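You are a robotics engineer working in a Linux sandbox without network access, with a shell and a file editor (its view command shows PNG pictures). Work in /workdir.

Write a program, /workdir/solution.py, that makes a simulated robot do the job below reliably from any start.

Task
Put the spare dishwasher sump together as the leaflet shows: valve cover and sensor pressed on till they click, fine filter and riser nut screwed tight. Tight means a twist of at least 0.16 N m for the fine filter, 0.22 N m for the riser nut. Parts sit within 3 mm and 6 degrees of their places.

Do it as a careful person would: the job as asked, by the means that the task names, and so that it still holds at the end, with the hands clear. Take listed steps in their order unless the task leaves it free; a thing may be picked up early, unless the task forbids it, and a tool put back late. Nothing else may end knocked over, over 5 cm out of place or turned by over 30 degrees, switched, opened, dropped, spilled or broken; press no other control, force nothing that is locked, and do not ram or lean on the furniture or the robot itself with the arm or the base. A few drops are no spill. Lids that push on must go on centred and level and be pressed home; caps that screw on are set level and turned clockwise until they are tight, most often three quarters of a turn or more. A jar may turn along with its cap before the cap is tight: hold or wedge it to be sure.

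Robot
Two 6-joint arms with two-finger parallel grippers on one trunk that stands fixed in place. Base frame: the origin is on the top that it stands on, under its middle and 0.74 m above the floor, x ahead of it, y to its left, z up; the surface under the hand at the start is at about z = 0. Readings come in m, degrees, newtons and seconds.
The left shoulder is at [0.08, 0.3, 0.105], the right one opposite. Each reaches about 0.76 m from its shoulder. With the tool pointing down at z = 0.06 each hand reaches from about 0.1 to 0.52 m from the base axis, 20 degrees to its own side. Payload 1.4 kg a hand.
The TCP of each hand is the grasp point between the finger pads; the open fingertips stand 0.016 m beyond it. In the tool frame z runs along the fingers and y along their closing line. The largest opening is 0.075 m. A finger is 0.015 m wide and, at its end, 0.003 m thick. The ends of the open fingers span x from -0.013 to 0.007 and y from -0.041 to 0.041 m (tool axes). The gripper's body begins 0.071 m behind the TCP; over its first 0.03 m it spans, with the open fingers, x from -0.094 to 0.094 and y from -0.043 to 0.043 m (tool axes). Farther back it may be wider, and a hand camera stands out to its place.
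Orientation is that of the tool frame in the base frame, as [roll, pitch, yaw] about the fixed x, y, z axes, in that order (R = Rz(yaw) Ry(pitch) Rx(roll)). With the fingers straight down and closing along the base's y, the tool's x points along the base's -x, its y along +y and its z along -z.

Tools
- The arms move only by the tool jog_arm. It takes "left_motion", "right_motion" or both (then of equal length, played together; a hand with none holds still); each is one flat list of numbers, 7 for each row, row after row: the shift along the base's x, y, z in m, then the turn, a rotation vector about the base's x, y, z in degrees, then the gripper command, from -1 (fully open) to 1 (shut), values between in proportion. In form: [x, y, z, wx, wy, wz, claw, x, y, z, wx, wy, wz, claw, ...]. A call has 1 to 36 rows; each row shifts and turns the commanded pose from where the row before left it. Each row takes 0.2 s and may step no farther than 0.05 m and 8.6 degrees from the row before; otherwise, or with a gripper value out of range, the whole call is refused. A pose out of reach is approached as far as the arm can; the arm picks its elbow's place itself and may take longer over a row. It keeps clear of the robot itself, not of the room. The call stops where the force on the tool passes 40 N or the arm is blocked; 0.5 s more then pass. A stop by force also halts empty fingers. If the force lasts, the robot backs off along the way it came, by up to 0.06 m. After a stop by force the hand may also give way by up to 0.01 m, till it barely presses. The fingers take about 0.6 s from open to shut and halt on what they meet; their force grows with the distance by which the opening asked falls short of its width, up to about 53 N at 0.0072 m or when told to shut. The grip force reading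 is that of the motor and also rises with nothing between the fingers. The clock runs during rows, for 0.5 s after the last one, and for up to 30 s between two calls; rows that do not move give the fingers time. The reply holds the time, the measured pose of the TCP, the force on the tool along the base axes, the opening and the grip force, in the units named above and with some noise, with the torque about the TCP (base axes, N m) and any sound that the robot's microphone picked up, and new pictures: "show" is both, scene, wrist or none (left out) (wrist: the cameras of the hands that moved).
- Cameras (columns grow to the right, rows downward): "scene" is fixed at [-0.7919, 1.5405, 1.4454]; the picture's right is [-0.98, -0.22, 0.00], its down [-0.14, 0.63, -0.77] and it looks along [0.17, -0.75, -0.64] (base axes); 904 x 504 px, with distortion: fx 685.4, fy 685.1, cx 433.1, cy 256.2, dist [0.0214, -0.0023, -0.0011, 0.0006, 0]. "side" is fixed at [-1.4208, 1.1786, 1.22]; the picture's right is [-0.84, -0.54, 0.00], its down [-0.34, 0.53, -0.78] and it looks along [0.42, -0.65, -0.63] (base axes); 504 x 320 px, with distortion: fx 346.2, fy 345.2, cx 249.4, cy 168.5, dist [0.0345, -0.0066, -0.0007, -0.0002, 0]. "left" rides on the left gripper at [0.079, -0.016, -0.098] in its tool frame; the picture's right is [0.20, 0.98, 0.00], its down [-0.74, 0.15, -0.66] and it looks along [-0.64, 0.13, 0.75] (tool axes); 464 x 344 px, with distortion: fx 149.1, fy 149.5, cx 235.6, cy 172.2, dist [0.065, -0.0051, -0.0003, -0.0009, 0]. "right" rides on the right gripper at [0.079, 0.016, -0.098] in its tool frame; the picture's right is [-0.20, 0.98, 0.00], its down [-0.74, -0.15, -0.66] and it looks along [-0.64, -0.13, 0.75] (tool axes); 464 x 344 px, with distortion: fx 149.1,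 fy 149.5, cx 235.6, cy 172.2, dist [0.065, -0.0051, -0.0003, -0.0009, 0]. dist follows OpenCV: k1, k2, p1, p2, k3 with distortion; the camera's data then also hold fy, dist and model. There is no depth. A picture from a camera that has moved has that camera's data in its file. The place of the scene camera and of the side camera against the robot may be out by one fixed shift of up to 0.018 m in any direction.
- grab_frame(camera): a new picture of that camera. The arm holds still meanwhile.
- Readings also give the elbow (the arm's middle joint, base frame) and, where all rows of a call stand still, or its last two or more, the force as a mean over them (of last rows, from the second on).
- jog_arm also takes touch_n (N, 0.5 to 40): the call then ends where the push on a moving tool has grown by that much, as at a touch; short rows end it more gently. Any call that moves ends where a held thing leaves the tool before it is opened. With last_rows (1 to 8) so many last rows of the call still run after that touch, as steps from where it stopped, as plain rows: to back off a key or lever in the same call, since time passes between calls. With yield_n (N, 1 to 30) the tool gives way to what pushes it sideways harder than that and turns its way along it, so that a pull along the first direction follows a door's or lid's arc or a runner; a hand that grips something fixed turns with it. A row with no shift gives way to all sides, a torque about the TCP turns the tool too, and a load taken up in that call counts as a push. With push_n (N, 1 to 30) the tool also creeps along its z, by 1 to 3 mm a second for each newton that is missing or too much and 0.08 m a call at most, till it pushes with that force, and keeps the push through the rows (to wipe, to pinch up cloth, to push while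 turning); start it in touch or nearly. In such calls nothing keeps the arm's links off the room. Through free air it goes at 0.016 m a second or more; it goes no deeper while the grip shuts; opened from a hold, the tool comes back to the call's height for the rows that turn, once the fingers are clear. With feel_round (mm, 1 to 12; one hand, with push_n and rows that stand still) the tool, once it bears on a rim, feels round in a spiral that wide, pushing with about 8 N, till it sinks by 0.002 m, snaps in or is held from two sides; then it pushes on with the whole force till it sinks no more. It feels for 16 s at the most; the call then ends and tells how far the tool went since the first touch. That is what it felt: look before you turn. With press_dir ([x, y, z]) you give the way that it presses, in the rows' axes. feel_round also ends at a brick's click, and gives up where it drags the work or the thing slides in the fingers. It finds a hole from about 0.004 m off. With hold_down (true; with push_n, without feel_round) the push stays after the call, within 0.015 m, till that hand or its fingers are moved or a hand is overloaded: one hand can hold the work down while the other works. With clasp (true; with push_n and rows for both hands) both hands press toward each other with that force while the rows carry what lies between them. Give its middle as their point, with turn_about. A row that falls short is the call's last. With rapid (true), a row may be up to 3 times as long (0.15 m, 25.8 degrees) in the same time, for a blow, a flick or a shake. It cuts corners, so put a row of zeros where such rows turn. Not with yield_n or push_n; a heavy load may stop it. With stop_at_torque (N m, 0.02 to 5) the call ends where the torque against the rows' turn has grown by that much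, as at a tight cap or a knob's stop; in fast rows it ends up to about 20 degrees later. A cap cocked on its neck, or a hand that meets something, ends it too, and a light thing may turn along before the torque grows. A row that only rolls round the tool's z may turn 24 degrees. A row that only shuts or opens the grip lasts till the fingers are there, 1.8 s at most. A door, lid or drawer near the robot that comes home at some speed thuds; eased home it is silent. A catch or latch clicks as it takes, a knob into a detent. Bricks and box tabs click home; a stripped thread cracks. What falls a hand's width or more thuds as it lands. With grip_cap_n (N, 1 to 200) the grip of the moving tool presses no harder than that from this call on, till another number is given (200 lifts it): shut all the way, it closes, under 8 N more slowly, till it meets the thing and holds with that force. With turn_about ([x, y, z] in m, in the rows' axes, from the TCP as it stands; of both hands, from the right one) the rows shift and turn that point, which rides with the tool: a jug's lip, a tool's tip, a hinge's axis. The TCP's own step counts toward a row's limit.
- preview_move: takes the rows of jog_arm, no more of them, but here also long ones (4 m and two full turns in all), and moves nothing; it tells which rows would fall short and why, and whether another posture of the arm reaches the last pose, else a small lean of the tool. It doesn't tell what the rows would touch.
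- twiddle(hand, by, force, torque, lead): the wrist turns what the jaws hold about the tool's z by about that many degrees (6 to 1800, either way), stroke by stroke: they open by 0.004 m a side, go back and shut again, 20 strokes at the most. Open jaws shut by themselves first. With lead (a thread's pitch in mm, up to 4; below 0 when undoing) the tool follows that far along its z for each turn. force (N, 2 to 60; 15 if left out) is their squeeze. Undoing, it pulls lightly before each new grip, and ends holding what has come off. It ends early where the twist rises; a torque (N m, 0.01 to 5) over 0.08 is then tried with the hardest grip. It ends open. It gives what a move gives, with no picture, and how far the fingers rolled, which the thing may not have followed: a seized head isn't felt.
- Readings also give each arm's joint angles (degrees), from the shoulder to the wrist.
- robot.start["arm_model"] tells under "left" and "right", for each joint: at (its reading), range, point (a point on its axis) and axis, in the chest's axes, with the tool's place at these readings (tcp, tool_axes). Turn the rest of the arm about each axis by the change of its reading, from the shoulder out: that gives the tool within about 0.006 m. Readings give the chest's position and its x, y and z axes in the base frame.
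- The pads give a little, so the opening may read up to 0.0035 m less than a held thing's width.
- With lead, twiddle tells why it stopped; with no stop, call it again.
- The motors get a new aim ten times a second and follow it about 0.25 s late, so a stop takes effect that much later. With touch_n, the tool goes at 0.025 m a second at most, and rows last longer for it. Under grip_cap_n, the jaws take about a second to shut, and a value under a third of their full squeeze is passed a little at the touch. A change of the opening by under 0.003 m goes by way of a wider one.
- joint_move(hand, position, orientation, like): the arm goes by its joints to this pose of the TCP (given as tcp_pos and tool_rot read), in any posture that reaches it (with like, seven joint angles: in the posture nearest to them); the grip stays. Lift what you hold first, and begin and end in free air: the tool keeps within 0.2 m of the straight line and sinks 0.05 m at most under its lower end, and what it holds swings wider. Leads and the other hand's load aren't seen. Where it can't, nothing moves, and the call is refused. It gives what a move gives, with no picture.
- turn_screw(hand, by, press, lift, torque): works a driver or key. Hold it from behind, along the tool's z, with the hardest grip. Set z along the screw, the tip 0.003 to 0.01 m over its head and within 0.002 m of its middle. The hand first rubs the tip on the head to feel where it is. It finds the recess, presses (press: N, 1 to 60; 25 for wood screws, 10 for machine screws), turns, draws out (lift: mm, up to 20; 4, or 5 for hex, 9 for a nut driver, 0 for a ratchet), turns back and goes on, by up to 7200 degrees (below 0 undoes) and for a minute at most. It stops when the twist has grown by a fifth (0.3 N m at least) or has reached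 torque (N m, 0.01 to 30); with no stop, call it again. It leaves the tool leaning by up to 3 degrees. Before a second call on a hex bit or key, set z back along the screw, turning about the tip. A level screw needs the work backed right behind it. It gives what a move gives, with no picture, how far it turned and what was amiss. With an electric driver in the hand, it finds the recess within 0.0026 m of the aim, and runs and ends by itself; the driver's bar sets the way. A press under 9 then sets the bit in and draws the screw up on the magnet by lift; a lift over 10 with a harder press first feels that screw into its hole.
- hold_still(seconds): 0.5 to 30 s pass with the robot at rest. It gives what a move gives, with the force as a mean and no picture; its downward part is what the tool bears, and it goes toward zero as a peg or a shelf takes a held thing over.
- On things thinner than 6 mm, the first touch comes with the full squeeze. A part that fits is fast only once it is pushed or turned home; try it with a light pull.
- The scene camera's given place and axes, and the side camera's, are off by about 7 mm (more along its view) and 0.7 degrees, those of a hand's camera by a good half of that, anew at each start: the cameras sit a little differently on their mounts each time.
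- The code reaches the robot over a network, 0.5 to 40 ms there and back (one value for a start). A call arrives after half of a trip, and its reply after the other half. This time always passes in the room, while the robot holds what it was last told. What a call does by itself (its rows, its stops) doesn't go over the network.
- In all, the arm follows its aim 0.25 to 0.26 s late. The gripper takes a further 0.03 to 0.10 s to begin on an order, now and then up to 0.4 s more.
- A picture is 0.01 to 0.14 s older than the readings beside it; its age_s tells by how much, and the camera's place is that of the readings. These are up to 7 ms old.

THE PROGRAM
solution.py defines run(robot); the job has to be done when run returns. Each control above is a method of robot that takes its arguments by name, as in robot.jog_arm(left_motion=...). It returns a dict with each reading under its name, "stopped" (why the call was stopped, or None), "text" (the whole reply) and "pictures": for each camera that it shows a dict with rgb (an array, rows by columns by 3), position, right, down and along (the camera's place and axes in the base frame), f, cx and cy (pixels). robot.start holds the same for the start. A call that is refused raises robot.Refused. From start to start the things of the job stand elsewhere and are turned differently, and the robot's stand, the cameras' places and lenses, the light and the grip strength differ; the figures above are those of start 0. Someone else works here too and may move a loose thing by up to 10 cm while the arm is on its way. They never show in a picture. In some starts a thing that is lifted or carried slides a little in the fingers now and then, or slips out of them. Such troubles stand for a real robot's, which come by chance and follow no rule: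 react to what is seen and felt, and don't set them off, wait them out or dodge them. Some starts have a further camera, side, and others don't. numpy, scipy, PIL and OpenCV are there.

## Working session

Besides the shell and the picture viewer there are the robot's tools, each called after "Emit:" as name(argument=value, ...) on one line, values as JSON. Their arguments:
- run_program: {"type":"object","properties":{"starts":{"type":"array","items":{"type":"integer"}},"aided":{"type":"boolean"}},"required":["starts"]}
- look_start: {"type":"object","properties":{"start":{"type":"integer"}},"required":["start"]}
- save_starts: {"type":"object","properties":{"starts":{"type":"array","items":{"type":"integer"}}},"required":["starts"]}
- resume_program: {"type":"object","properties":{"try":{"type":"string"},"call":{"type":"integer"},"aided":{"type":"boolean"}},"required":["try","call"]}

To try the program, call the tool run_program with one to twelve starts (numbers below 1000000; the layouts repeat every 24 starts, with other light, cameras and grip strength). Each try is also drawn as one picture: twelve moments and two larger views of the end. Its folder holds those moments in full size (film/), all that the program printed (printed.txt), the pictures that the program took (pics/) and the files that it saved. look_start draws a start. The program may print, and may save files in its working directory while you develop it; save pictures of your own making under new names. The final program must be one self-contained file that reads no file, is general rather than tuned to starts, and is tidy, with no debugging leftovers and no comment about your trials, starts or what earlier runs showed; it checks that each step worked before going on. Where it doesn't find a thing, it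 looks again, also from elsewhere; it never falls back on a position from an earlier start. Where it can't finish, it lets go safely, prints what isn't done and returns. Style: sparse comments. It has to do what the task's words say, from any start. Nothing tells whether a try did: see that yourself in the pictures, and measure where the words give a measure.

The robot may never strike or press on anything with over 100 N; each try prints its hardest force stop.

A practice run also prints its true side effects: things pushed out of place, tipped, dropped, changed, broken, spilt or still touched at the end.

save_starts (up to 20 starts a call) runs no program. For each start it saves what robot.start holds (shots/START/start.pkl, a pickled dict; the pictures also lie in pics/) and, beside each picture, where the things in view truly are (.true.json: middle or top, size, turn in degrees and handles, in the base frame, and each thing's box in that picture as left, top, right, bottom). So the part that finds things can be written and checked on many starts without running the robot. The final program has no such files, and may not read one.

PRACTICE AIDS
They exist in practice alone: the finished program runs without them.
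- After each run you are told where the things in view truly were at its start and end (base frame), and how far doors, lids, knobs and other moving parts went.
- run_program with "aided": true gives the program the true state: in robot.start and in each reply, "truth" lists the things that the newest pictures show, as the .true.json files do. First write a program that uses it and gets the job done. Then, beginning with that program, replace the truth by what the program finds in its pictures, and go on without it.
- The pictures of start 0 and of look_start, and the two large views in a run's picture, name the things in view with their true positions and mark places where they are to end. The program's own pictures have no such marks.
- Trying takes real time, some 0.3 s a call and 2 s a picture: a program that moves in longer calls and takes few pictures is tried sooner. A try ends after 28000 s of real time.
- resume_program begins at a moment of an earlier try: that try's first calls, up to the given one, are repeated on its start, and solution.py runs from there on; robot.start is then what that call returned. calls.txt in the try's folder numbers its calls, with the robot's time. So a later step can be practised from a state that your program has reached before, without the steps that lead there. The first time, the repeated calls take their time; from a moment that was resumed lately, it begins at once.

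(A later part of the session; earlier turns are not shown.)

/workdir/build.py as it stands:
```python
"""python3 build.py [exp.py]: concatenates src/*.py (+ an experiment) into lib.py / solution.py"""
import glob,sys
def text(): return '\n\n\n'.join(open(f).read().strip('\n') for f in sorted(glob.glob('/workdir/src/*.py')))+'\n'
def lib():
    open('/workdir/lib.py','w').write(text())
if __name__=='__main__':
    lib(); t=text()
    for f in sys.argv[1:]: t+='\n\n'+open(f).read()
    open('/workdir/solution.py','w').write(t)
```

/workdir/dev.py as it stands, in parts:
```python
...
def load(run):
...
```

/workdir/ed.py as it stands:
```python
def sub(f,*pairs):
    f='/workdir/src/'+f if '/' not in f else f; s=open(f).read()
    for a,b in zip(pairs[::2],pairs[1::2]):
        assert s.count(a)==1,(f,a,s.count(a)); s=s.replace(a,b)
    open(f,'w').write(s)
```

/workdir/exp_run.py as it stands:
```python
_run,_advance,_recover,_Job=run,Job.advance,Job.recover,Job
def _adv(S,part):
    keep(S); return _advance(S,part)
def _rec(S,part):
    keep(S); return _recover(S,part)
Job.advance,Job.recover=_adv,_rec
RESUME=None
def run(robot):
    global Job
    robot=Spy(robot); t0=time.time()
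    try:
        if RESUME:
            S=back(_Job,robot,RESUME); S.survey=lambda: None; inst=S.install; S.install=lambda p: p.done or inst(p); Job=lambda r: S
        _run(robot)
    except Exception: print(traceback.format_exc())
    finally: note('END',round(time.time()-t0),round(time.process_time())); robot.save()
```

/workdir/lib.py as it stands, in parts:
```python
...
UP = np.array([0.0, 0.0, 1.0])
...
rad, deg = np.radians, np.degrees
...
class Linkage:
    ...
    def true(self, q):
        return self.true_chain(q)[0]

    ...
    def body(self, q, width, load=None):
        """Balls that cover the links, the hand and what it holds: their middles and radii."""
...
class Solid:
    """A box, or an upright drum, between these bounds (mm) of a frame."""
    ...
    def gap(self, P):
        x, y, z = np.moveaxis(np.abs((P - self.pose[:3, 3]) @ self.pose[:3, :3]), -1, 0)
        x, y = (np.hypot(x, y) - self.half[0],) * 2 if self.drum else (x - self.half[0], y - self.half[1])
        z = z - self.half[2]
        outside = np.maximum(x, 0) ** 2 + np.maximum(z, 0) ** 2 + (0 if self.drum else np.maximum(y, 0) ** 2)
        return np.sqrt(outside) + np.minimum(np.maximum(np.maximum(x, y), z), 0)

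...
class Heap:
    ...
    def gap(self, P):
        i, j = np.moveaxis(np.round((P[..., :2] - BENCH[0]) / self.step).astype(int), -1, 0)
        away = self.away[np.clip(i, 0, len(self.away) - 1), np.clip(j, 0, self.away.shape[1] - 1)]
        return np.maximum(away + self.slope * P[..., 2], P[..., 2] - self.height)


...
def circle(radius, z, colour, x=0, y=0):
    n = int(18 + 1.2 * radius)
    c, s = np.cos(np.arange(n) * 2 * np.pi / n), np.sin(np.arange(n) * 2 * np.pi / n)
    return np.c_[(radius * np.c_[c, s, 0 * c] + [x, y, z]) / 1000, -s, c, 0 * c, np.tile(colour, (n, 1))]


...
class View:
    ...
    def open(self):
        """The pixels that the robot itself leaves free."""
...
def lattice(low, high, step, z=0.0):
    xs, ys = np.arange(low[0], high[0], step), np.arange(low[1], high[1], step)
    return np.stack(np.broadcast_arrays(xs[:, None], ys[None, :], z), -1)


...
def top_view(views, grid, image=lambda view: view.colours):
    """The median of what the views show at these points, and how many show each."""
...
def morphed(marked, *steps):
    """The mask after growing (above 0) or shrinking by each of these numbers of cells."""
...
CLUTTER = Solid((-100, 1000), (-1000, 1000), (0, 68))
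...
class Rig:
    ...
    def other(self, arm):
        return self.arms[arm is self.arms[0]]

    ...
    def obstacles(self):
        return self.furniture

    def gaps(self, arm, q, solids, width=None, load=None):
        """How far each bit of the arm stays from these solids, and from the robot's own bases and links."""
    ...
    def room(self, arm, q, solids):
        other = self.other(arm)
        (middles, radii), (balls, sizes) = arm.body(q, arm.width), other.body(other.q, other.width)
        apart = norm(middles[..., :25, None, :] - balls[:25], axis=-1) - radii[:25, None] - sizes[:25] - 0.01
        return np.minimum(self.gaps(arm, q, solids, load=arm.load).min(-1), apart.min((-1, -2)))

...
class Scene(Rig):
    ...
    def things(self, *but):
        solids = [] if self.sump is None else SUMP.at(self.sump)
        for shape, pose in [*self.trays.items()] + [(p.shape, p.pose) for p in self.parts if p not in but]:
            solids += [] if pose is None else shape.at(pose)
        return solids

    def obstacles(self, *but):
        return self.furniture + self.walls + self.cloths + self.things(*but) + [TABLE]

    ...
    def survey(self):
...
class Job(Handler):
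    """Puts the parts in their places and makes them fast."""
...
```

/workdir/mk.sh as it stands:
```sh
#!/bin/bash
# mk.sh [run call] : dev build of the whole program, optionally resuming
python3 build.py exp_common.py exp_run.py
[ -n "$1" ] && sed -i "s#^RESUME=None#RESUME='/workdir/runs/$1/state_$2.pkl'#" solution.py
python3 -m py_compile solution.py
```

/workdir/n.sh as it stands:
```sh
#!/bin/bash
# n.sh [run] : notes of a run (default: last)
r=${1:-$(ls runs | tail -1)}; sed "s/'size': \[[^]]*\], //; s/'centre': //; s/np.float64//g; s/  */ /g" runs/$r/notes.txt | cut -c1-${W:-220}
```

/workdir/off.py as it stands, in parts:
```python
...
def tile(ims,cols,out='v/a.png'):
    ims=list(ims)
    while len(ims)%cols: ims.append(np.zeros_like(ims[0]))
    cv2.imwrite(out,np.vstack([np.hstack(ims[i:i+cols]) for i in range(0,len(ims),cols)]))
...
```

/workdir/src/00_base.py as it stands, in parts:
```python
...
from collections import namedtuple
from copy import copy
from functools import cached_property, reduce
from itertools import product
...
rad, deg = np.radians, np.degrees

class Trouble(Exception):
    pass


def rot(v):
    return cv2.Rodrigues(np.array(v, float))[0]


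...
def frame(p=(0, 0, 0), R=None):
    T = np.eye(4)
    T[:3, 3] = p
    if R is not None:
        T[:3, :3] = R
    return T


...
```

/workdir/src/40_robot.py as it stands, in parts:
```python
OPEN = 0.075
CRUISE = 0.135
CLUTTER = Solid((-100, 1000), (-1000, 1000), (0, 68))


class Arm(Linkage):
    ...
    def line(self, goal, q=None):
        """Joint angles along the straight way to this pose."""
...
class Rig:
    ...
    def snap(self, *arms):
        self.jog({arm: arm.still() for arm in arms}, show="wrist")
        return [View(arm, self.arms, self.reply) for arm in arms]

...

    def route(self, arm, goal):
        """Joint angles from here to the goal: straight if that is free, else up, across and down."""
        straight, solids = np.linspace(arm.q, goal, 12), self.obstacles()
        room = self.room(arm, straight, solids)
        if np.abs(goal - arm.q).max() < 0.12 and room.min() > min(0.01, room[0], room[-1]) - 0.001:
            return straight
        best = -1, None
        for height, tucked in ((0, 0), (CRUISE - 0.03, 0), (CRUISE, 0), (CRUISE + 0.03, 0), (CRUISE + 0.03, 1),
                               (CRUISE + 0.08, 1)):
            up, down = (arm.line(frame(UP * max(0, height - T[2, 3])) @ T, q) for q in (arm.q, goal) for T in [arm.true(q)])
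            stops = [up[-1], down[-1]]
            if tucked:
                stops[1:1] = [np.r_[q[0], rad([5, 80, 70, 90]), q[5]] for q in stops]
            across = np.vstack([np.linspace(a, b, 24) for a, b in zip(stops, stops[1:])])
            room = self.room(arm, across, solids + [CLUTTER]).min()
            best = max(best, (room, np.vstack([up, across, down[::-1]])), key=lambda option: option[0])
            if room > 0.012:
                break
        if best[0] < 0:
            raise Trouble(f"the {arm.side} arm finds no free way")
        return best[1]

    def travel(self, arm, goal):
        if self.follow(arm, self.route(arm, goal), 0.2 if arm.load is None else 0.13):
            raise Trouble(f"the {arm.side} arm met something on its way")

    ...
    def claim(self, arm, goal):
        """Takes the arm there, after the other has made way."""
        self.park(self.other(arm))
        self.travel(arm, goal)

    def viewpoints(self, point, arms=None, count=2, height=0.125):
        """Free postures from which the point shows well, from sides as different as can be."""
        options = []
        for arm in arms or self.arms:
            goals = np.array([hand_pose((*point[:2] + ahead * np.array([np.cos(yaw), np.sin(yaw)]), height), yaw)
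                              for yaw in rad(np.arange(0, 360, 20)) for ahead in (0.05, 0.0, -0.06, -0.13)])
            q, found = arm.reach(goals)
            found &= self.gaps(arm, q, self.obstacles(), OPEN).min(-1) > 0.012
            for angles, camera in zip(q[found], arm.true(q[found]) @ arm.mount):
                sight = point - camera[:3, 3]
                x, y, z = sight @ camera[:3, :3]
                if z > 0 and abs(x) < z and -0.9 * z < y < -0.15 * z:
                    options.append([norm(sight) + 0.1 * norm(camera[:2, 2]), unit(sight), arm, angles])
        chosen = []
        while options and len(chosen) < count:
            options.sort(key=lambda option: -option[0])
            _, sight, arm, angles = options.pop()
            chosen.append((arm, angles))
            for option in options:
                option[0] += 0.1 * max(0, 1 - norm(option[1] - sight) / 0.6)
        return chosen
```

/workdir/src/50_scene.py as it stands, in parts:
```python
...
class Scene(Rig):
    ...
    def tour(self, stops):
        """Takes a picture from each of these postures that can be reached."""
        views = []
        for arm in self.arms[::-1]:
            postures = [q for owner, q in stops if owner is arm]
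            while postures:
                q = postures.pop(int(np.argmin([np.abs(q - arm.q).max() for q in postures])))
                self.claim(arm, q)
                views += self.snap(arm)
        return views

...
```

Emit:
run_program(starts=[25,27,28], aided=true)

```text
start 25: the program ran to its end; ended at 58 s after 24 calls; force stops 0; side effects: none; picture: runs/023_start25/film.png
truly, at the start (base frame, m): spare sump unit middle [0.262, 0.201, 0.041], turned -87.0 degrees; riser seal middle [0.159, 0.431, 0.016], turned -87.0 degrees; sieve plate middle [0.266, 0.436, 0.026], turned -87.0 degrees; coarse strainer middle [0.095, 0.103, 0.025], turned -132.0 degrees; valve cover middle [0.074, -0.159, 0.008], turned -21.0 degrees; fine filter middle [0.403, -0.168, 0.034], turned -110.0 degrees; riser nut middle [0.216, -0.067, 0.013], turned -144.0 degrees; red tea towel middle [0.315, -0.288, 0.021], its own corners [[0.189, -0.292, 0.001], [0.281, -0.338, 0.001], [0.454, -0.237, 0.001], [0.345, -0.334, 0.023]], 19% lying open; sump leaflet middle [0.55, 0.191, 0.133], turned -90.0 degrees; beige parts tray middle [0.266, -0.044, 0.007], turned -90.0 degrees; blue parts tray middle [0.236, 0.435, 0.008], turned -87.0 degrees; green glass cloth middle [0.268, 0.682, 0.022], its own corners [[0.322, 0.734, 0.007], [0.283, 0.636, 0.001], [0.331, 0.653, 0.032], [0.203, 0.808, 0.001]], 25% lying open
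truly, at the end (base frame, m): spare sump unit middle [0.262, 0.201, 0.041], turned -87.0 degrees; riser seal middle [0.159, 0.431, 0.016], turned -87.0 degrees; sieve plate middle [0.266, 0.436, 0.026], turned -87.0 degrees; coarse strainer middle [0.095, 0.103, 0.025], turned -132.0 degrees; valve cover middle [0.074, -0.159, 0.008], turned -21.0 degrees; fine filter middle [0.403, -0.168, 0.034], turned -110.0 degrees; riser nut middle [0.216, -0.067, 0.013], turned -144.0 degrees; blue parts tray middle [0.236, 0.435, 0.008], turned -87.0 degrees; red tea towel middle [0.315, -0.288, 0.021], its own corners [[0.189, -0.292, 0.001], [0.281, -0.338, 0.001], [0.454, -0.237, 0.001], [0.345, -0.334, 0.023]], 19% lying open; green glass cloth middle [0.268, 0.682, 0.022], its own corners [[0.322, 0.734, 0.007], [0.283, 0.636, 0.001], [0.331, 0.653, 0.032], [0.203, 0.808, 0.001]], 25% lying open; beige parts tray middle [0.266, -0.044, 0.007], turned -90.0 degrees; sump leaflet middle [0.55, 0.191, 0.133], turned -90.0 degrees
Stopped: the right arm finds no free way
Not done: riser seal, valve ball, water sensor, valve cover, sieve plate, riser nut, fine filter, coarse strainer

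start 27: the program ran to its end; ended at 88 s after 39 calls; force stops 0; side effects: none; picture: runs/023_start27/film.png
truly, at the start (base frame, m): spare sump unit middle [0.3, 0.156, 0.041], turned -87.0 degrees; riser seal middle [0.223, 0.39, 0.016], turned -90.0 degrees; sieve plate middle [0.389, 0.45, 0.025], turned -70.0 degrees; coarse strainer middle [0.438, -0.086, 0.025], turned -138.0 degrees; valve cover middle [0.256, -0.154, 0.012], turned -170.0 degrees; water sensor middle [0.417, -0.246, 0.01], turned -166.0 degrees; fine filter middle [0.363, -0.027, 0.038], turned -90.0 degrees; riser nut middle [0.078, -0.121, 0.009], turned -123.0 degrees; red tea towel middle [0.35, -0.323, 0.021], its own corners [[0.225, -0.327, 0.001], [0.316, -0.373, 0.001], [0.49, -0.273, 0.001], [0.38, -0.37, 0.023]], 19% lying open; blue parts tray middle [0.301, 0.39, 0.008], turned -90.0 degrees; beige parts tray middle [0.301, -0.079, 0.007], turned -90.0 degrees; sump leaflet middle [0.586, 0.156, 0.133], turned -90.0 degrees; green glass cloth middle [0.303, 0.647, 0.022], its own corners [[0.358, 0.699, 0.007], [0.318, 0.6, 0.001], [0.367, 0.617, 0.032], [0.238, 0.773, 0.001]], 25% lying open; spares tray middle [0.361, 0.316, -0.306], turned -90.0 degrees; beige narrow tray middle [0.311, -0.184, -0.305], turned -90.0 degrees
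truly, at the end (base frame, m): spare sump unit middle [0.3, 0.156, 0.041], turned -87.0 degrees; valve ball middle [0.147, 0.078, 0.008], turned 127.0 degrees; riser seal middle [0.223, 0.39, 0.016], turned -90.0 degrees; sieve plate middle [0.389, 0.45, 0.025], turned -70.0 degrees; coarse strainer middle [0.438, -0.086, 0.025], turned -138.0 degrees; valve cover middle [0.256, -0.154, 0.012], turned -170.0 degrees; water sensor middle [0.417, -0.246, 0.01], turned -166.0 degrees; fine filter middle [0.363, -0.027, 0.038], turned -90.0 degrees; riser nut middle [0.078, -0.121, 0.009], turned -123.0 degrees; blue parts tray middle [0.301, 0.39, 0.008], turned -90.0 degrees; red tea towel middle [0.35, -0.323, 0.021], its own corners [[0.225, -0.327, 0.001], [0.316, -0.373, 0.001], [0.49, -0.273, 0.001], [0.38, -0.37, 0.023]], 19% lying open; green glass cloth middle [0.303, 0.647, 0.022], its own corners [[0.358, 0.699, 0.007], [0.318, 0.6, 0.001], [0.367, 0.617, 0.032], [0.238, 0.773, 0.001]], 25% lying open; beige parts tray middle [0.301, -0.079, 0.007], turned -90.0 degrees
Stopped: the left arm finds no free way
Not done: riser seal, valve ball, water sensor, valve cover, sieve plate, riser nut, fine filter, coarse strainer

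start 28: the program ran to its end; ended at 61 s after 24 calls; force stops 0; side effects: none; picture: runs/023_start28/film.png
truly, at the start (base frame, m): spare sump unit middle [0.287, 0.192, 0.041], turned -87.0 degrees; riser seal middle [0.194, 0.434, 0.016], turned -82.0 degrees; sieve plate middle [0.383, 0.496, 0.024], turned -140.0 degrees; coarse strainer middle [0.397, -0.183, 0.025], turned -150.0 degrees; valve cover middle [0.108, 0.0, 0.008], turned -134.0 degrees; fine filter middle [0.273, -0.096, 0.038], turned -131.0 degrees; riser nut middle [0.404, -0.045, 0.009], turned 154.0 degrees; red tea towel middle [0.315, -0.288, 0.021], its own corners [[0.189, -0.292, 0.001], [0.281, -0.338, 0.001], [0.454, -0.237, 0.001], [0.345, -0.334, 0.023]], 19% lying open; sump leaflet middle [0.55, 0.191, 0.133], turned -90.0 degrees; blue parts tray middle [0.271, 0.446, 0.008], turned -82.0 degrees; beige parts tray middle [0.266, -0.044, 0.007], turned -90.0 degrees; green glass cloth middle [0.268, 0.682, 0.022], its own corners [[0.322, 0.734, 0.007], [0.283, 0.636, 0.001], [0.331, 0.653, 0.032], [0.203, 0.808, 0.001]], 25% lying open; drain pump motor middle [0.325, 0.191, -0.271], turned -90.0 degrees; spares tray middle [0.325, 0.351, -0.306], turned -90.0 degrees; beige narrow tray middle [0.275, -0.149, -0.305], turned -90.0 degrees; spray disc middle [0.205, -0.149, -0.302], turned -90.0 degrees
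truly, at the end (base frame, m): spare sump unit middle [0.287, 0.192, 0.041], turned -87.0 degrees; riser seal middle [0.194, 0.434, 0.016], turned -82.0 degrees; sieve plate middle [0.383, 0.496, 0.024], turned -140.0 degrees; coarse strainer middle [0.397, -0.183, 0.025], turned -150.0 degrees; valve cover middle [0.108, 0.0, 0.008], turned -134.0 degrees; water sensor middle [0.175, 0.029, 0.012], turned 162.0 degrees; fine filter middle [0.273, -0.096, 0.038], turned -131.0 degrees; riser nut middle [0.404, -0.045, 0.009], turned 154.0 degrees; red tea towel middle [0.315, -0.288, 0.021], its own corners [[0.189, -0.292, 0.001], [0.281, -0.338, 0.001], [0.454, -0.237, 0.001], [0.345, -0.334, 0.023]], 19% lying open; blue parts tray middle [0.271, 0.446, 0.008], turned -82.0 degrees; green glass cloth middle [0.268, 0.682, 0.022], its own corners [[0.322, 0.734, 0.007], [0.283, 0.636, 0.001], [0.331, 0.653, 0.032], [0.203, 0.808, 0.001]], 25% lying open; beige parts tray middle [0.266, -0.044, 0.007], turned -90.0 degrees; sump leaflet middle [0.55, 0.191, 0.133], turned -90.0 degrees
Stopped: the right arm finds no free way
Not done: riser seal, valve ball, water sensor, valve cover, sieve plate, riser nut, fine filter, coarse strainer
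```

```bash
cd /workdir && ls runs | tail -4; for r in $(ls runs | tail -3); do echo == $r; grep -a "TROUBLE\|STOP\|END\|find" runs/$r/notes.txt | sed 's/  */ /g' | cut -c1-200; done
```

```text
022_start24
023_start25
023_start27
023_start28
== 023_start25
24 END 93 18
== 023_start27
39 END 120 18
== 023_start28
24 END 94 18
```

```bash
cd /workdir && cat >> off.py <<'E'
class Replay:
    """answers with the logged replies"""
    class Refused(Exception): pass
    def __init__(s,run): s.L=pickle.load(open(f'runs/{run}/log.pkl','rb')); s.start=s.L[0]; s.i=0
    def jog_arm(s,**k): s.i+=1; return s.L[s.i]
def plan_view(S,extra=(),out='v/a.png',z=0.01,lo=(-0.15,-0.75),hi=(0.7,0.75),step=0.0012,views=None):
    grid=lattice(lo,hi,step,z); im=top_view(views or S.views,grid)[0].clip(0,255).astype(np.uint8)[...,::-1].copy()
    for sol,col in ((S.walls,(255,0,255)),(S.cloths,(0,255,255)),(S.things()+S.furniture,(0,255,0))):
        m=np.zeros(grid.shape[:2],bool)
        for h in (0.002,0.013,0.03): m|=gap(sol,grid*[1,1,0]+UP*h)<0
        im[m&~morphed(m,-1)]=col
    for P,r in extra:
        for p,rr in zip(P,r): cv2.circle(im,(int((p[1]-lo[1])/step),int((p[0]-lo[0])/step)),max(1,int(rr/step)),(255,255,0),1)
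    im=np.ascontiguousarray(im[::-1,::-1]); cv2.imwrite(out,im); return im
E
cat > t16.py <<'E'
from off import *
import traceback
ims=[]
for run in sys.argv[1:]:
    S=Job(Replay(run))
    try: S.survey()
    except Trouble as e:
        tb=sys.exc_info()[2]; fr=[f for f,_ in traceback.walk_tb(tb)]; print(run,[f.f_code.co_name for f in fr]); loc=fr[-1].f_locals
        arm,goal=loc['arm'],loc['goal']; sol=S.obstacles()
        print(deg(arm.q).round(),deg(goal).round(),arm.true(goal)[:3,3],loc['best'][0])
        P=loc['best'][1]
        for nm,ss in (('walls',S.walls),('clutter',[CLUTTER]),('furn',S.furniture),('none',[])):
            g=S.gaps(arm,P,ss); print(nm,g.min().round(4),np.unravel_index(g.argmin(),g.shape),g.shape)
        r=S.room(arm,P,[]); print('room',r.min(),r.argmin())
        ims.append(plan_view(S,[arm.body(goal,0.075),S.other(arm).body(S.other(arm).q,0.075)],step=0.002))
tile(ims,2)
E
python3 t16.py 023_start25 023_start27 023_start28
```

```text
023_start25 ['<module>', 'survey', 'sweep', 'tour', 'claim', 'travel', 'route']
[ 56.  40.  48.  81.  91. -24.] [ 89. -20. 120.  80.  91. -31.] [ 0.0848 -0.1571  0.125 ] -0.004533854970926968
walls 0.0328 (np.int64(33), np.int64(160)) (34, 170)
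clutter 0.0328 (np.int64(33), np.int64(160)) (34, 170)
furn -0.0045 (np.int64(21), np.int64(124)) (34, 170)
none 0.0328 (np.int64(33), np.int64(160)) (34, 170)
room 0.03284319281428088 33
023_start27 ['<module>', 'survey', 'sweep', 'tour', 'claim', 'travel', 'route']
[72. 44. 44. 79. 89. 88.] [ 79.  16.  85.  79.  89. -26.] [0.1365 0.0053 0.125 ] -0.009887990069340699
walls 0.0581 (np.int64(0), np.int64(13)) (28, 170)
clutter 0.0315 (np.int64(0), np.int64(22)) (28, 170)
furn -0.0099 (np.int64(15), np.int64(13)) (28, 170)
none 0.0581 (np.int64(0), np.int64(13)) (28, 170)
room 0.023185406459052753 0
023_start28 ['<module>', 'survey', 'sweep', 'tour', 'claim', 'travel', 'route']
[  61.   34.   59.   85.   88. -100.] [107. -31. 126.  85.  88. -74.] [ 0.069  -0.1714  0.125 ] -0.017419242008726084
walls 0.012 (np.int64(28), np.int64(164)) (34, 170)
clutter 0.0216 (np.int64(33), np.int64(96)) (34, 170)
furn -0.0174 (np.int64(19), np.int64(1)) (34, 170)
none 0.0216 (np.int64(33), np.int64(96)) (34, 170)
room 0.02159947326999649 33
```

View /workdir/v/a.png

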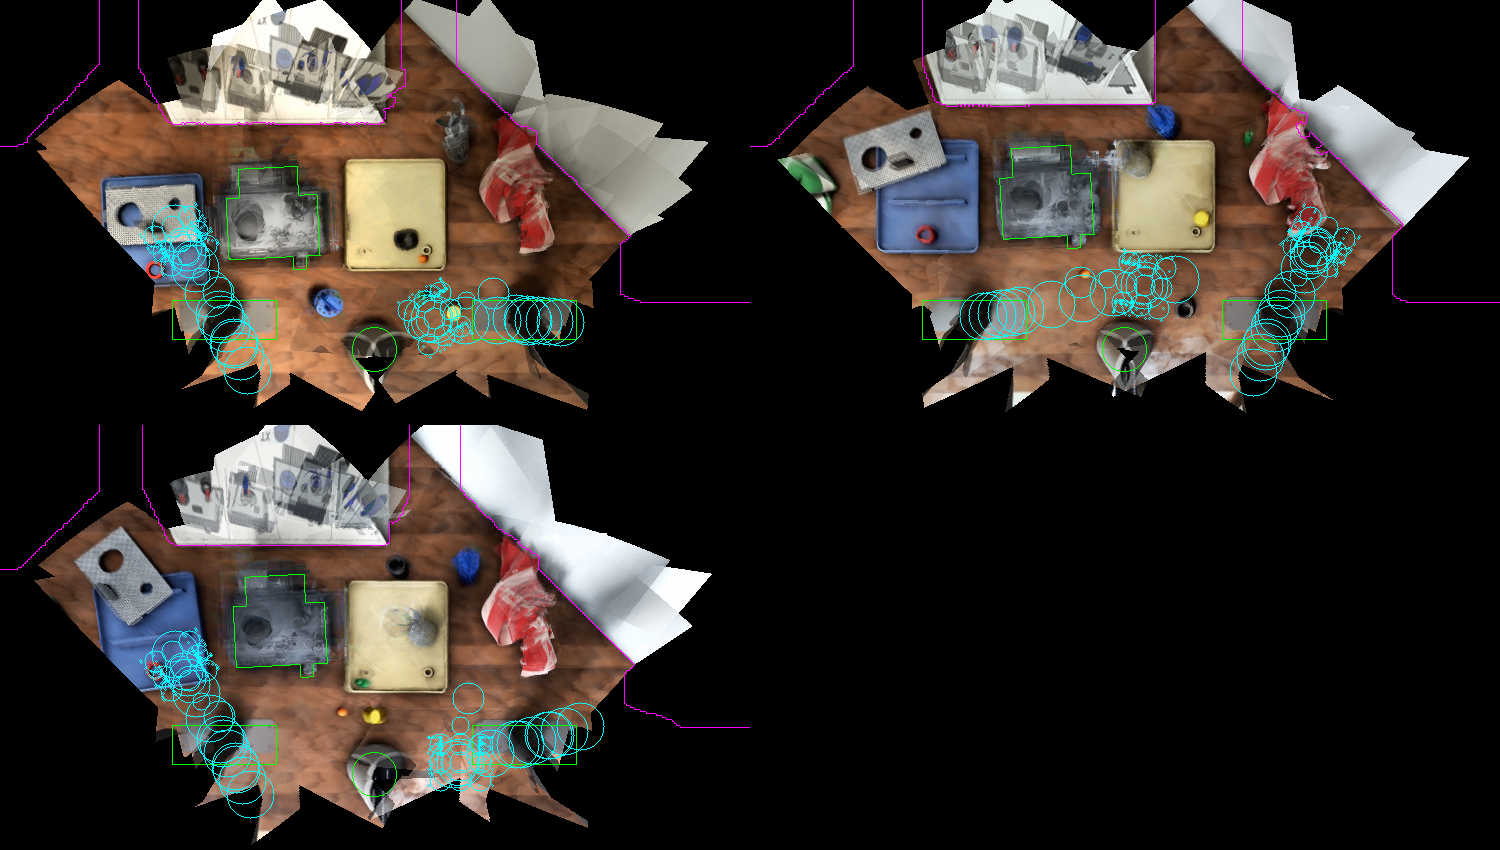

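```bash
cd /workdir && python3 - <<'E'
from ed import sub
s=open('src/40_robot.py').read()
a=s.index("    def route(self"); b=s.index("    def travel(self")
s=s[:a]+'''    def route(self, arm, goal):
        """Joint angles from here to the goal: straight if that is free, else up, across and down."""
        straight, solids = np.linspace(arm.q, goal, 12), self.obstacles()
        room = self.room(arm, straight, solids)
        if np.abs(goal - arm.q).max() < 0.12 and room.min() > min(0.01, room[0], room[-1]) - 0.001:
            return straight
        best, enough = (0, None), np.clip(min(room[0], room[-1]) - 0.002, 0.006, 0.012)
        heights = 0, CRUISE - 0.03, CRUISE, CRUISE + 0.03, CRUISE + 0.07
        for bends, height in product((DETOURS[:1], DETOURS), heights):
            up, down = (arm.line(frame(UP * max(0, height - T[2, 3])) @ T, q) for q in (arm.q, goal) for T in [arm.true(q)])
            if len(bends) > 1 and self.room(arm, np.array([up[-1], down[-1]]), [CLUTTER]).min() < enough:
                continue
            vias = np.clip((up[-1] + down[-1]) / 2 + bends, *(arm.limits + rad([3, -3])).T)
            across = np.hstack([np.linspace(a, b, 14, axis=1) for a, b in ((up[-1], vias), (vias, down[-1]))])
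            room = self.room(arm, across, solids + [CLUTTER]).min(1)
            i = np.argmax(np.minimum(room, 0.015) - 0.004 * norm(bends, axis=1))
            best = max(best, (room[i], np.vstack([up, across[i], down[::-1]])), key=lambda option: option[0])
            if room[i] > enough:
                break
        if best[1] is None:
            raise NoWay(f"the {arm.side} arm finds no free way")
        return best[1]

'''+s[b:]
open('src/40_robot.py','w').write(s)
sub('40_robot.py',"CLUTTER = Solid((-100, 1000), (-1000, 1000), (0, 68))\n","CLUTTER = Solid((-100, 1000), (-1000, 1000), (0, 68))\nDETOURS = np.random.default_rng(0).normal(0, [0.25, 0.3, 0.3, 0.3, 0.15, 0.7], (40, 6)) * np.linspace(0, 1.3, 40)[:, None]\n",
"""            found &= self.gaps(arm, q, self.obstacles(), OPEN).min(-1) > 0.012
""","""            found &= self.gaps(arm, q, self.obstacles(), OPEN).min(-1) > 0.016
""")
sub('00_base.py',"""class Trouble(Exception):
    pass
""","""class Trouble(Exception):
    pass


class NoWay(Trouble):
    pass
""","from copy import copy\n","from contextlib import suppress\nfrom copy import copy\n")
sub('50_scene.py',"""                self.claim(arm, q)
                views += self.snap(arm)
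""","""                with suppress(NoWay):
                    self.claim(arm, q)
                    views += self.snap(arm)
""")
E
cat fake.py | head -40; cat t9.py
```

```text
"""kinematic stand-in for the robot, to catch plain bugs before a real try"""
from off import *
class Fake:
    class Refused(Exception): pass
    def __init__(s,n):
        s.start=pickle.load(open(f'shots/{n}/start.pkl','rb')); s.r=dict(s.start); s.A={h:Linkage(s.start,h) for h in ('left','right')}; s.q={h:a.angles(s.start) for h,a in s.A.items()}; s.path={h:[] for h in s.A}; s.t=0
    def jog_arm(s,**k):
        r=dict(s.r); r['pictures']=s.start['pictures']
        for h,a in s.A.items():
            rows=np.reshape(k.get(h+'_motion',[]),(-1,7)); T=a.chain(s.q[h])[0]; assert len(rows)<=36
            for row in rows:
                assert norm(row[:3])<=0.05 and norm(row[3:6])<=8.6,row
                T=nudged(T,np.r_[row[:3],rad(row[3:6])]); s.q[h],ok=a.solve(T,s.q[h],a.chain); assert ok and a.slack(s.q[h])>0,(h,deg(s.q[h])); s.path[h].append(T[:3,3])
                r[h+'_grip_width']=(1-row[6])/2*0.075
            r[h+'_tcp_pos']=T[:3,3]; r[h+'_tool_rot']=Rotation.from_matrix(T[:3,:3]).as_euler('xyz',degrees=True); r[h+'_joint angles']=deg(np.insert(s.q[h],2,0)); n=len(rows) or locals().get('n',0)
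        s.t+=0.5+0.2*n; r['t']=s.t; s.r=r; return r
from off import *
for r in sys.argv[1:]:
    S=stored(r); print(r)
    for p in [S.parts[2]]:
        for k in range(4):
            t=time.time()
            try: a,b,home=S.plan(p)
            except Trouble as e: print('  ',e); break
            pit=lambda w: round(deg(np.arcsin(-w.hand[2,0]*-1)))
            p.pose=b.hand@inv(b.hold)
            print('  ',p.name[-8:].ljust(8),a.arm.side[0],'%.2f %.2f'%(a.cost,b.cost),'yaw',round(deg(hand_yaw(a.hand))),round(deg(hand_yaw(b.hand))),'pitch',pit(a),pit(b),'home' if home else (p.pose[:3,3],round(deg(np.arccos(p.pose[2,2].clip(-1,1))))),'%.1fs'%(time.time()-t))
            if home: break
            if abs(p.pose[2,2])>0.5: p.pose=flat(np.r_[p.pose[:2,3],S.floor(p.pose[:3,3])+0.012*(p is S.plate)],heading(p.pose))
            else: p.pose=S.rested(p,frame(np.r_[p.pose[:2,3],0],rot(UP*np.arctan2(p.pose[1,2],p.pose[0,2]))@rot([0,np.pi/2,0])))
        p.pose=S.sump@p.home
```

```bash
cd /workdir && ./mk.sh && cat > sm.sh <<'E'
#!/bin/bash
# sm.sh [prefix] : events of all runs with this prefix (default: last)
p=${1:-$(ls runs | tail -1 | cut -c1-3)}
for r in runs/${p}_*; do echo "== $r"; grep -a "TROUBLE\|STOP\|END\|find" $r/notes.txt | sed 's/  */ /g; s/np.float64//g; s/array//g' | cut -c1-${W:-170}; done
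E
chmod +x sm.sh
```

```text
(no output)
```

Emit:
run_program(starts=[25,27,28,29], aided=true)

```text
start 25: the program ran to its end; ended at 703 s after 297 calls; force stops 0; side effects: none; picture: runs/024_start25/film.png
truly, at the start (base frame, m): spare sump unit middle [0.262, 0.201, 0.041], turned -87.0 degrees; riser seal middle [0.159, 0.431, 0.016], turned -87.0 degrees; sieve plate middle [0.266, 0.436, 0.026], turned -87.0 degrees; coarse strainer middle [0.095, 0.103, 0.025], turned -132.0 degrees; valve cover middle [0.074, -0.159, 0.008], turned -21.0 degrees; fine filter middle [0.403, -0.168, 0.034], turned -110.0 degrees; riser nut middle [0.216, -0.067, 0.013], turned -144.0 degrees; red tea towel middle [0.315, -0.288, 0.021], its own corners [[0.189, -0.292, 0.001], [0.281, -0.338, 0.001], [0.454, -0.237, 0.001], [0.345, -0.334, 0.023]], 19% lying open; sump leaflet middle [0.55, 0.191, 0.133], turned -90.0 degrees; beige parts tray middle [0.266, -0.044, 0.007], turned -90.0 degrees; blue parts tray middle [0.236, 0.435, 0.008], turned -87.0 degrees; green glass cloth middle [0.268, 0.682, 0.022], its own corners [[0.322, 0.734, 0.007], [0.283, 0.636, 0.001], [0.331, 0.653, 0.032], [0.203, 0.808, 0.001]], 25% lying open
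truly, at the end (base frame, m): spare sump unit middle [0.262, 0.201, 0.041], turned -87.0 degrees; valve ball middle [0.178, -0.099, 0.012], turned -173.0 degrees; riser seal middle [0.266, 0.153, 0.057], turned 144.0 degrees; sieve plate middle [0.266, 0.436, 0.026], turned -87.0 degrees; coarse strainer middle [0.095, 0.103, 0.025], turned -132.0 degrees; valve cover middle [0.074, -0.159, 0.008], turned -21.0 degrees; water sensor middle [0.105, -0.101, 0.01], turned 176.0 degrees; fine filter middle [0.403, -0.168, 0.034], turned -110.0 degrees; riser nut middle [0.216, -0.067, 0.013], turned -144.0 degrees; blue parts tray middle [0.236, 0.435, 0.008], turned -87.0 degrees; red tea towel middle [0.315, -0.288, 0.021], its own corners [[0.189, -0.292, 0.001], [0.281, -0.338, 0.001], [0.454, -0.237, 0.001], [0.345, -0.334, 0.023]], 19% lying open; green glass cloth middle [0.268, 0.682, 0.022], its own corners [[0.322, 0.734, 0.007], [0.283, 0.636, 0.001], [0.331, 0.653, 0.032], [0.203, 0.808, 0.001]], 25% lying open; beige parts tray middle [0.266, -0.044, 0.007], turned -90.0 degrees; sump leaflet middle [0.55, 0.191, 0.133], turned -90.0 degrees
riser seal: no hand can move the riser seal from where it lies
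riser seal: the riser seal is nowhere to be seen
riser seal: the riser seal is nowhere to be seen
riser seal: the riser seal is nowhere to be seen
riser seal: the riser seal is nowhere to be seen
riser seal: the riser seal is nowhere to be seen
Stopped: the riser seal could not be fitted
Not done: riser seal, valve ball, water sensor, valve cover, sieve plate, riser nut, fine filter, coarse strainer

start 27: the program ran to its end; ended at 860 s after 489 calls; force stops 0; side effects: none; picture: runs/024_start27/film.png
truly, at the start (base frame, m): spare sump unit middle [0.3, 0.156, 0.041], turned -87.0 degrees; riser seal middle [0.223, 0.39, 0.016], turned -90.0 degrees; sieve plate middle [0.389, 0.45, 0.025], turned -70.0 degrees; coarse strainer middle [0.438, -0.086, 0.025], turned -138.0 degrees; valve cover middle [0.256, -0.154, 0.012], turned -170.0 degrees; water sensor middle [0.417, -0.246, 0.01], turned -166.0 degrees; fine filter middle [0.363, -0.027, 0.038], turned -90.0 degrees; riser nut middle [0.078, -0.121, 0.009], turned -123.0 degrees; red tea towel middle [0.35, -0.323, 0.021], its own corners [[0.225, -0.327, 0.001], [0.316, -0.373, 0.001], [0.49, -0.273, 0.001], [0.38, -0.37, 0.023]], 19% lying open; blue parts tray middle [0.301, 0.39, 0.008], turned -90.0 degrees; beige parts tray middle [0.301, -0.079, 0.007], turned -90.0 degrees; sump leaflet middle [0.586, 0.156, 0.133], turned -90.0 degrees; green glass cloth middle [0.303, 0.647, 0.022], its own corners [[0.358, 0.699, 0.007], [0.318, 0.6, 0.001], [0.367, 0.617, 0.032], [0.238, 0.773, 0.001]], 25% lying open; spares tray middle [0.361, 0.316, -0.306], turned -90.0 degrees; beige narrow tray middle [0.311, -0.184, -0.305], turned -90.0 degrees
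truly, at the end (base frame, m): spare sump unit middle [0.3, 0.156, 0.041], turned -87.0 degrees; sieve plate middle [0.283, 0.155, 0.072], turned -87.0 degrees; coarse strainer middle [0.28, 0.197, 0.077], turned -87.0 degrees; fine filter middle [0.28, 0.197, 0.048], turned 41.0 degrees; riser nut middle [0.305, 0.108, 0.073], turned -69.0 degrees; blue parts tray middle [0.301, 0.39, 0.008], turned -90.0 degrees; red tea towel middle [0.35, -0.323, 0.021], its own corners [[0.225, -0.327, 0.001], [0.316, -0.373, 0.001], [0.49, -0.273, 0.001], [0.38, -0.37, 0.023]], 19% lying open; green glass cloth middle [0.303, 0.647, 0.022], its own corners [[0.358, 0.699, 0.007], [0.318, 0.6, 0.001], [0.367, 0.617, 0.032], [0.238, 0.773, 0.001]], 25% lying open; beige parts tray middle [0.301, -0.079, 0.007], turned -90.0 degrees
valve cover: a part does not go in
The sump is assembled.

start 28: the program ran to its end; ended at 367 s after 159 calls; force stops 0; side effects: none; picture: runs/024_start28/film.png
truly, at the start (base frame, m): spare sump unit middle [0.287, 0.192, 0.041], turned -87.0 degrees; riser seal middle [0.194, 0.434, 0.016], turned -82.0 degrees; sieve plate middle [0.383, 0.496, 0.024], turned -140.0 degrees; coarse strainer middle [0.397, -0.183, 0.025], turned -150.0 degrees; valve cover middle [0.108, 0.0, 0.008], turned -134.0 degrees; fine filter middle [0.273, -0.096, 0.038], turned -131.0 degrees; riser nut middle [0.404, -0.045, 0.009], turned 154.0 degrees; red tea towel middle [0.315, -0.288, 0.021], its own corners [[0.189, -0.292, 0.001], [0.281, -0.338, 0.001], [0.454, -0.237, 0.001], [0.345, -0.334, 0.023]], 19% lying open; sump leaflet middle [0.55, 0.191, 0.133], turned -90.0 degrees; blue parts tray middle [0.271, 0.446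, 0.008], turned -82.0 degrees; beige parts tray middle [0.266, -0.044, 0.007], turned -90.0 degrees; green glass cloth middle [0.268, 0.682, 0.022], its own corners [[0.322, 0.734, 0.007], [0.283, 0.636, 0.001], [0.331, 0.653, 0.032], [0.203, 0.808, 0.001]], 25% lying open; drain pump motor middle [0.325, 0.191, -0.271], turned -90.0 degrees; spares tray middle [0.325, 0.351, -0.306], turned -90.0 degrees; beige narrow tray middle [0.275, -0.149, -0.305], turned -90.0 degrees; spray disc middle [0.205, -0.149, -0.302], turned -90.0 degrees
truly, at the end (base frame, m): spare sump unit middle [0.287, 0.192, 0.041], turned -87.0 degrees; valve ball middle [0.243, 0.177, 0.048], turned -22.0 degrees; riser seal middle [0.292, 0.144, 0.057], turned 164.0 degrees; sieve plate middle [0.383, 0.496, 0.024], turned -140.0 degrees; coarse strainer middle [0.397, -0.183, 0.025], turned -150.0 degrees; valve cover middle [0.108, 0.0, 0.008], turned -134.0 degrees; water sensor middle [0.175, 0.029, 0.012], turned 162.0 degrees; fine filter middle [0.273, -0.096, 0.038], turned -131.0 degrees; riser nut middle [0.404, -0.045, 0.009], turned 154.0 degrees; red tea towel middle [0.315, -0.288, 0.021], its own corners [[0.189, -0.292, 0.001], [0.281, -0.338, 0.001], [0.454, -0.237, 0.001], [0.345, -0.334, 0.023]], 19% lying open; blue parts tray middle [0.271, 0.446, 0.008], turned -82.0 degrees; green glass cloth middle [0.268, 0.682, 0.022], its own corners [[0.322, 0.734, 0.007], [0.283, 0.636, 0.001], [0.331, 0.653, 0.032], [0.203, 0.808, 0.001]], 25% lying open; beige parts tray middle [0.266, -0.044, 0.007], turned -90.0 degrees; sump leaflet middle [0.55, 0.191, 0.133], turned -90.0 degrees
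water sensor: no hand can move the water sensor from where it lies
water sensor: no hand can move the water sensor from where it lies
water sensor: no hand can move the water sensor from where it lies
water sensor: no hand can move the water sensor from where it lies
water sensor: no hand can move the water sensor from where it lies
water sensor: no hand can move the water sensor from where it lies
Stopped: the water sensor could not be fitted
Not done: water sensor, valve cover, sieve plate, riser nut, fine filter, coarse strainer

start 29: the program ran to its end; ended at 628 s after 336 calls; force stops 0; side effects: smp filter is still touched; picture: runs/024_start29/film.png
truly, at the start (base frame, m): spare sump unit middle [0.313, 0.155, 0.041], turned -86.0 degrees; valve ball middle [0.442, -0.06, 0.008], turned -93.0 degrees; riser seal middle [0.204, 0.382, 0.016], turned -86.0 degrees; sieve plate middle [0.311, 0.39, 0.026], turned -86.0 degrees; coarse strainer middle [0.101, 0.038, 0.025], turned 145.0 degrees; valve cover middle [0.413, -0.229, 0.008], turned -144.0 degrees; water sensor middle [0.04, -0.132, 0.01], turned 134.0 degrees; fine filter middle [0.244, -0.111, 0.038], turned -56.0 degrees; riser nut middle [0.089, -0.079, 0.009], turned 117.0 degrees; red tea towel middle [0.35, -0.323, 0.021], its own corners [[0.225, -0.327, 0.001], [0.316, -0.373, 0.001], [0.49, -0.273, 0.001], [0.38, -0.37, 0.023]], 19% lying open; blue parts tray middle [0.281, 0.388, 0.008], turned -86.0 degrees; beige parts tray middle [0.305, -0.086, 0.007], turned -97.0 degrees; sump leaflet middle [0.599, 0.165, 0.133], turned -93.0 degrees; green glass cloth middle [0.303, 0.647, 0.022], its own corners [[0.358, 0.699, 0.007], [0.318, 0.6, 0.001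], [0.367, 0.617, 0.032], [0.238, 0.773, 0.001]], 25% lying open
truly, at the end (base frame, m): spare sump unit middle [0.313, 0.155, 0.041], turned -86.0 degrees; riser seal middle [0.319, 0.107, 0.057], turned 174.0 degrees; sieve plate middle [0.295, 0.153, 0.072], turned -86.0 degrees; coarse strainer middle [0.101, 0.038, 0.025], turned 145.0 degrees; valve cover middle [0.269, 0.14, 0.051], turned -66.0 degrees; fine filter middle [0.322, -0.144, 0.068], turned -60.0 degrees; riser nut middle [0.319, 0.107, 0.073], turned 175.0 degrees; beige parts tray middle [0.305, -0.086, 0.007], turned -97.0 degrees; red tea towel middle [0.35, -0.323, 0.021], its own corners [[0.225, -0.327, 0.001], [0.316, -0.373, 0.001], [0.49, -0.273, 0.001], [0.38, -0.37, 0.023]], 19% lying open; sump leaflet middle [0.599, 0.165, 0.133], turned -93.0 degrees
fine filter: the left arm finds no free way
fine filter: the left arm finds no free way
fine filter: the left arm finds no free way
fine filter: the left arm finds no free way
fine filter: the left arm finds no free way
fine filter: the left arm finds no free way
Stopped: the left arm finds no free way
The left arm is not parked: the left arm finds no free way
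Not done: fine filter, coarse strainer
```

```bash
cd /workdir && ./sm.sh
```

```text
== runs/024_start25
86 TROUBLE riser seal no hand can move the riser seal from where it lies
92 find_sump 0.79 [-1.2 -1. -0.9 -5.6 -0.1 -3.9]
130 find riser seal None
130 TROUBLE riser seal the riser seal is nowhere to be seen
134 find_sump 0.98 [1.5 1. 1.1 1.1 0.1 5.9]
172 find riser seal None
172 TROUBLE riser seal the riser seal is nowhere to be seen
176 find_sump 0.97 [ 0. -0. 0. -0. 0.8 0.3]
214 find riser seal None
214 TROUBLE riser seal the riser seal is nowhere to be seen
218 find_sump 0.97 [-0.1 -0. 0.2 -0.7 0.6 -0.5]
256 find riser seal None
256 TROUBLE riser seal the riser seal is nowhere to be seen
260 find_sump 0.97 [-0.1 -0.4 0.1 -1.2 -1.6 -1.2]
296 find riser seal None
296 TROUBLE riser seal the riser seal is nowhere to be seen
297 END 908 98
== runs/024_start27
219 TROUBLE valve cover a part does not go in
232 find valve cover (([139.3, 58.1, 8. ]), (0.00014971499674481617))
236 find_sump 0.9 [0.2 0.2 0.4 1. 0.5 1.5]
489 END 1259 76
== runs/024_start28
101 TROUBLE water sensor no hand can move the water sensor from where it lies
105 find_sump 0.93 [-0.1 -0.3 0.4 -4.9 0.6 1.3]
112 find water sensor (([182.3, 26.8, 12.2]), (85.06006071284718))
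112 TROUBLE water sensor no hand can move the water sensor from where it lies
117 find_sump 0.95 [ 0.2 -0.8 -1.1 5.1 4. -6. ]
124 find water sensor (([181.9, 26.9, 12.1]), (87.22415451216362))
124 TROUBLE water sensor no hand can move the water sensor from where it lies
128 find_sump 0.96 [ 0.7 0.4 0.6 0.7 -3.3 1.8]
134 find water sensor (([182.2, 27. , 12.2]), (85.71922604019255))
134 TROUBLE water sensor no hand can move the water sensor from where it lies
139 find_sump 0.94 [-0.9 0.5 0.7 -4.5 -1.3 2.6]
146 find water sensor (([181.8, 26.9, 12.2]), (85.64229362430737))
146 TROUBLE water sensor no hand can move the water sensor from where it lies
151 find_sump 0.93 [ 0.1 -1. -1. 3.6 4.2 -3. ]
158 find water sensor (([182. , 27.2, 12.1]), (87.6762356474277))
158 TROUBLE water sensor no hand can move the water sensor from where it lies
159 END 569 73
== runs/024_start29
315 find fine filter (([ 298.6, -121.2, 37.8]), (0.001805851956832623))
330 TROUBLE fine filter the left arm finds no free way
331 TROUBLE fine filter the left arm finds no free way
332 TROUBLE fine filter the left arm finds no free way
333 TROUBLE fine filter the left arm finds no free way
334 TROUBLE fine filter the left arm finds no free way
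335 TROUBLE fine filter the left arm finds no free way
336 END 957 84
```

```bash
cd /workdir; ./n.sh 024_start25 | head -32; echo; for r in 27 28 29; do ./n.sh 024_start$r | grep -a "place\|press" ; done
```

```text
48 KEEP
50 hover riser seal 0.79 [ 0. 0.5 -0. -0. 0. -0. ]
55 down None [-1. -0.7 -2.2 -4.2 3. -7.2]
59 grip 0.0067 30.9 [-0.5 -0.5 -0.4 -2.7 1.4 5. ]
61 inhand 0.85 [-0.7 0.4 -1.8 56. 35.7 -4. ] 0.0067
63 inhand 0.93 [ 0.8 -0. 0.1 -0.8 27.4 4.3] 0.0067
63 sump 0.95 [-0.4 -0.3 -0.1 1.3 -0.4 -3.7] {[0.266, 0.155, 0.099], 'tilt': 21}
66 in stopped in row 1 (left hand): the force on the too [-2. 1.1 5. -1.1 0.3 -0. ] [ 0.3 0.2 -0.5]
67 draw [0.1 1.3 2.2 4. 7.4 3. ] [-1.6 0.3 0.3]
70 sump 0.94 [-0.2 0.3 -0.3 0.4 0.7 1.2] {[0.265, 0.154, 0.079], 'tilt': 19}
70 place riser seal 0.9 [ -0.4 0.1 23.1 -196.5 -132.4 -1.1]
70 KEEP
73 press [ 0.9 -0.3 1.5 -2.9 -1.2 2.9] [-0.1 0.1 0.1] 
75 sump 0.98 [-0.3 -0.4 0. -1.3 0.7 0.3] {[0.266, 0.153, 0.057], 'tilt': 0}
75 place riser seal 0.95 [ -0.3 -0.4 3.7 15.3 -15.2 0. ]
79 press [ 0.5 0.7 0.3 7.8 1.7 -0.3] [ 0. -0.1 -0.2] 
81 sump 0.99 [-0.2 -0.3 0. 0.7 2.4 -0.4] {[0.266, 0.153, 0.057], 'tilt': 0}
81 place riser seal 0.97 [ -0.6 0.2 4.1 -18.2 -45.1 -0.1]
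84 press [ 0.6 -0. -0.3 -2.8 -0.6 -5.6] [ 0. -0.3 0.5] 
86 sump 0.96 [ 0. -1. 0.1 -1.3 1.8 -2.9] {[0.266, 0.153, 0.057], 'tilt': 0}
86 place riser seal 0.89 [ 0.4 1. 5.8 -60.4 -2.6 -0.2]
86 TROUBLE riser seal no hand can move the riser seal from where it lies
86 KEEP
92 find_sump 0.79 [-1.2 -1. -0.9 -5.6 -0.1 -3.9]
130 find riser seal None
130 TROUBLE riser seal the riser seal is nowhere to be seen
130 KEEP
134 find_sump 0.98 [1.5 1. 1.1 1.1 0.1 5.9]
172 find riser seal None
172 TROUBLE riser seal the riser seal is nowhere to be seen
172 KEEP
176 find_sump 0.97 [ 0. -0. 0. -0. 0.8 0.3]

70 place riser seal 0.83 [ -0.4 1.1 3.5 -51.2 -9. -0.1]
75 press [-0.1 -0.6 2.4 -3.5 -6.7 -2. ] [ 2.9 -0.6 0.2] 
77 place riser seal 0.95 [ -1.1 -0.2 3.6 17.4 -50.2 0.2]
80 press [ 0. -1.1 -0. 0.7 3.8 -5.4] [ 0.1 -0.7 0.2] 
82 place riser seal 0.95 [-0.8 0.3 1.5 -7.3 -4.4 0. ]
103 place valve ball 1 [-0. -0.6 0.4 1.9 -0. -0.1]
134 place water sensor 0.85 [-0.4 -0. 1. -1.9 -3.2 -0. ]
140 press [ 0.3 -1.1 -2.4 -11.3 -8.2 -3.7] [1.2 1. 9.1] snap
142 place water sensor 0.85 [ 0.1 0.5 -0.8 -5.1 -1. 0. ]
258 place valve cover 0.97 [ 0.3 -0.2 1.4 -5. -5.1 0. ]
264 press [ -0.2 -0.5 -1.7 -8.3 -14.1 3.4] [1.2 0.4 9.5] snap
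266 place valve cover 0.88 [ 0.6 0.3 -0.4 -0.2 -1.5 0. ]
307 place sieve plate 0.82 [ 0.4 0.2 0.4 8.8 18.9 1. ]
338 place riser nut 0.88 [ 0.2 0.2 8.4 20.5 -30.3 -0. ]
403 place riser nut 0.94 [-0.2 0. 0.5 37.6 -7. -0.1]
435 place fine filter 0.87 [-0.1 0.4 2.8 6.9 -7.1 0. ]
455 place fine filter 0.8 [-0.3 -0.1 -0.5 1.7 0.6 -0. ]
488 place coarse strainer 0.8 [ 0.1 -0.2 -0.9 19.7 28.1 12.5]
68 place riser seal 0.86 [ -0.6 0.1 24.1 61. -342.7 48.9]
74 press [ 3.7 -1.1 20.2 -5.8 -22. 0.3] [0.4 0.4 0.9] 
76 place riser seal 0.84 [ -0.3 -0.3 23.1 186.4 -162.3 2.4]
79 press [ 0.7 -1.7 0.2 0.2 -2.1 1.2] [0.9 0.1 0.8] 
81 place riser seal 0.96 [-0.7 -0.1 1.7 -2.7 -7.1 -0. ]
101 place valve ball 1 [ 0.2 -0.2 0.5 0.8 0.5 -0. ]
64 place riser seal 0.74 [-0.1 0.6 2.3 -9.2 1.6 0. ]
88 place valve ball 1 [-0.1 -0.6 -0.1 2.2 -0.5 -0. ]
119 place water sensor 0.71 [-0.7 0.1 3. -2.6 -1.2 -0. ]
137 place water sensor 0.92 [ 0.9 0.3 0.6 -7.3 3. -0. ]
144 press [ 0.5 -1.7 -2.2 -5. -1.8 -3. ] [0.9 1.5 9.8] snap
146 place water sensor 0.98 [ 0.3 -0.1 0.1 -3.8 0.1 -0. ]
175 place valve cover 0.88 [ 0.1 -0.1 4.4 -13.5 3.8 -0.1]
180 press [ 0.3 -1.3 -1.2 -3.8 -5.4 -4.8] [ 0.7 1.9 10.8] snap
182 place valve cover 0.9 [ 0.4 0.3 -0.1 0. -1.7 -0. ]
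201 place sieve plate 0.66 [-0.2 -0.3 -0.6 3.8 3.3 3.8]
225 place riser nut 0.82 [ 0.5 0.4 8.4 28. -39.2 0.4]
307 place riser nut 0.89 [ 0.2 -0.1 0.1 7.1 -8.8 0. ]
```

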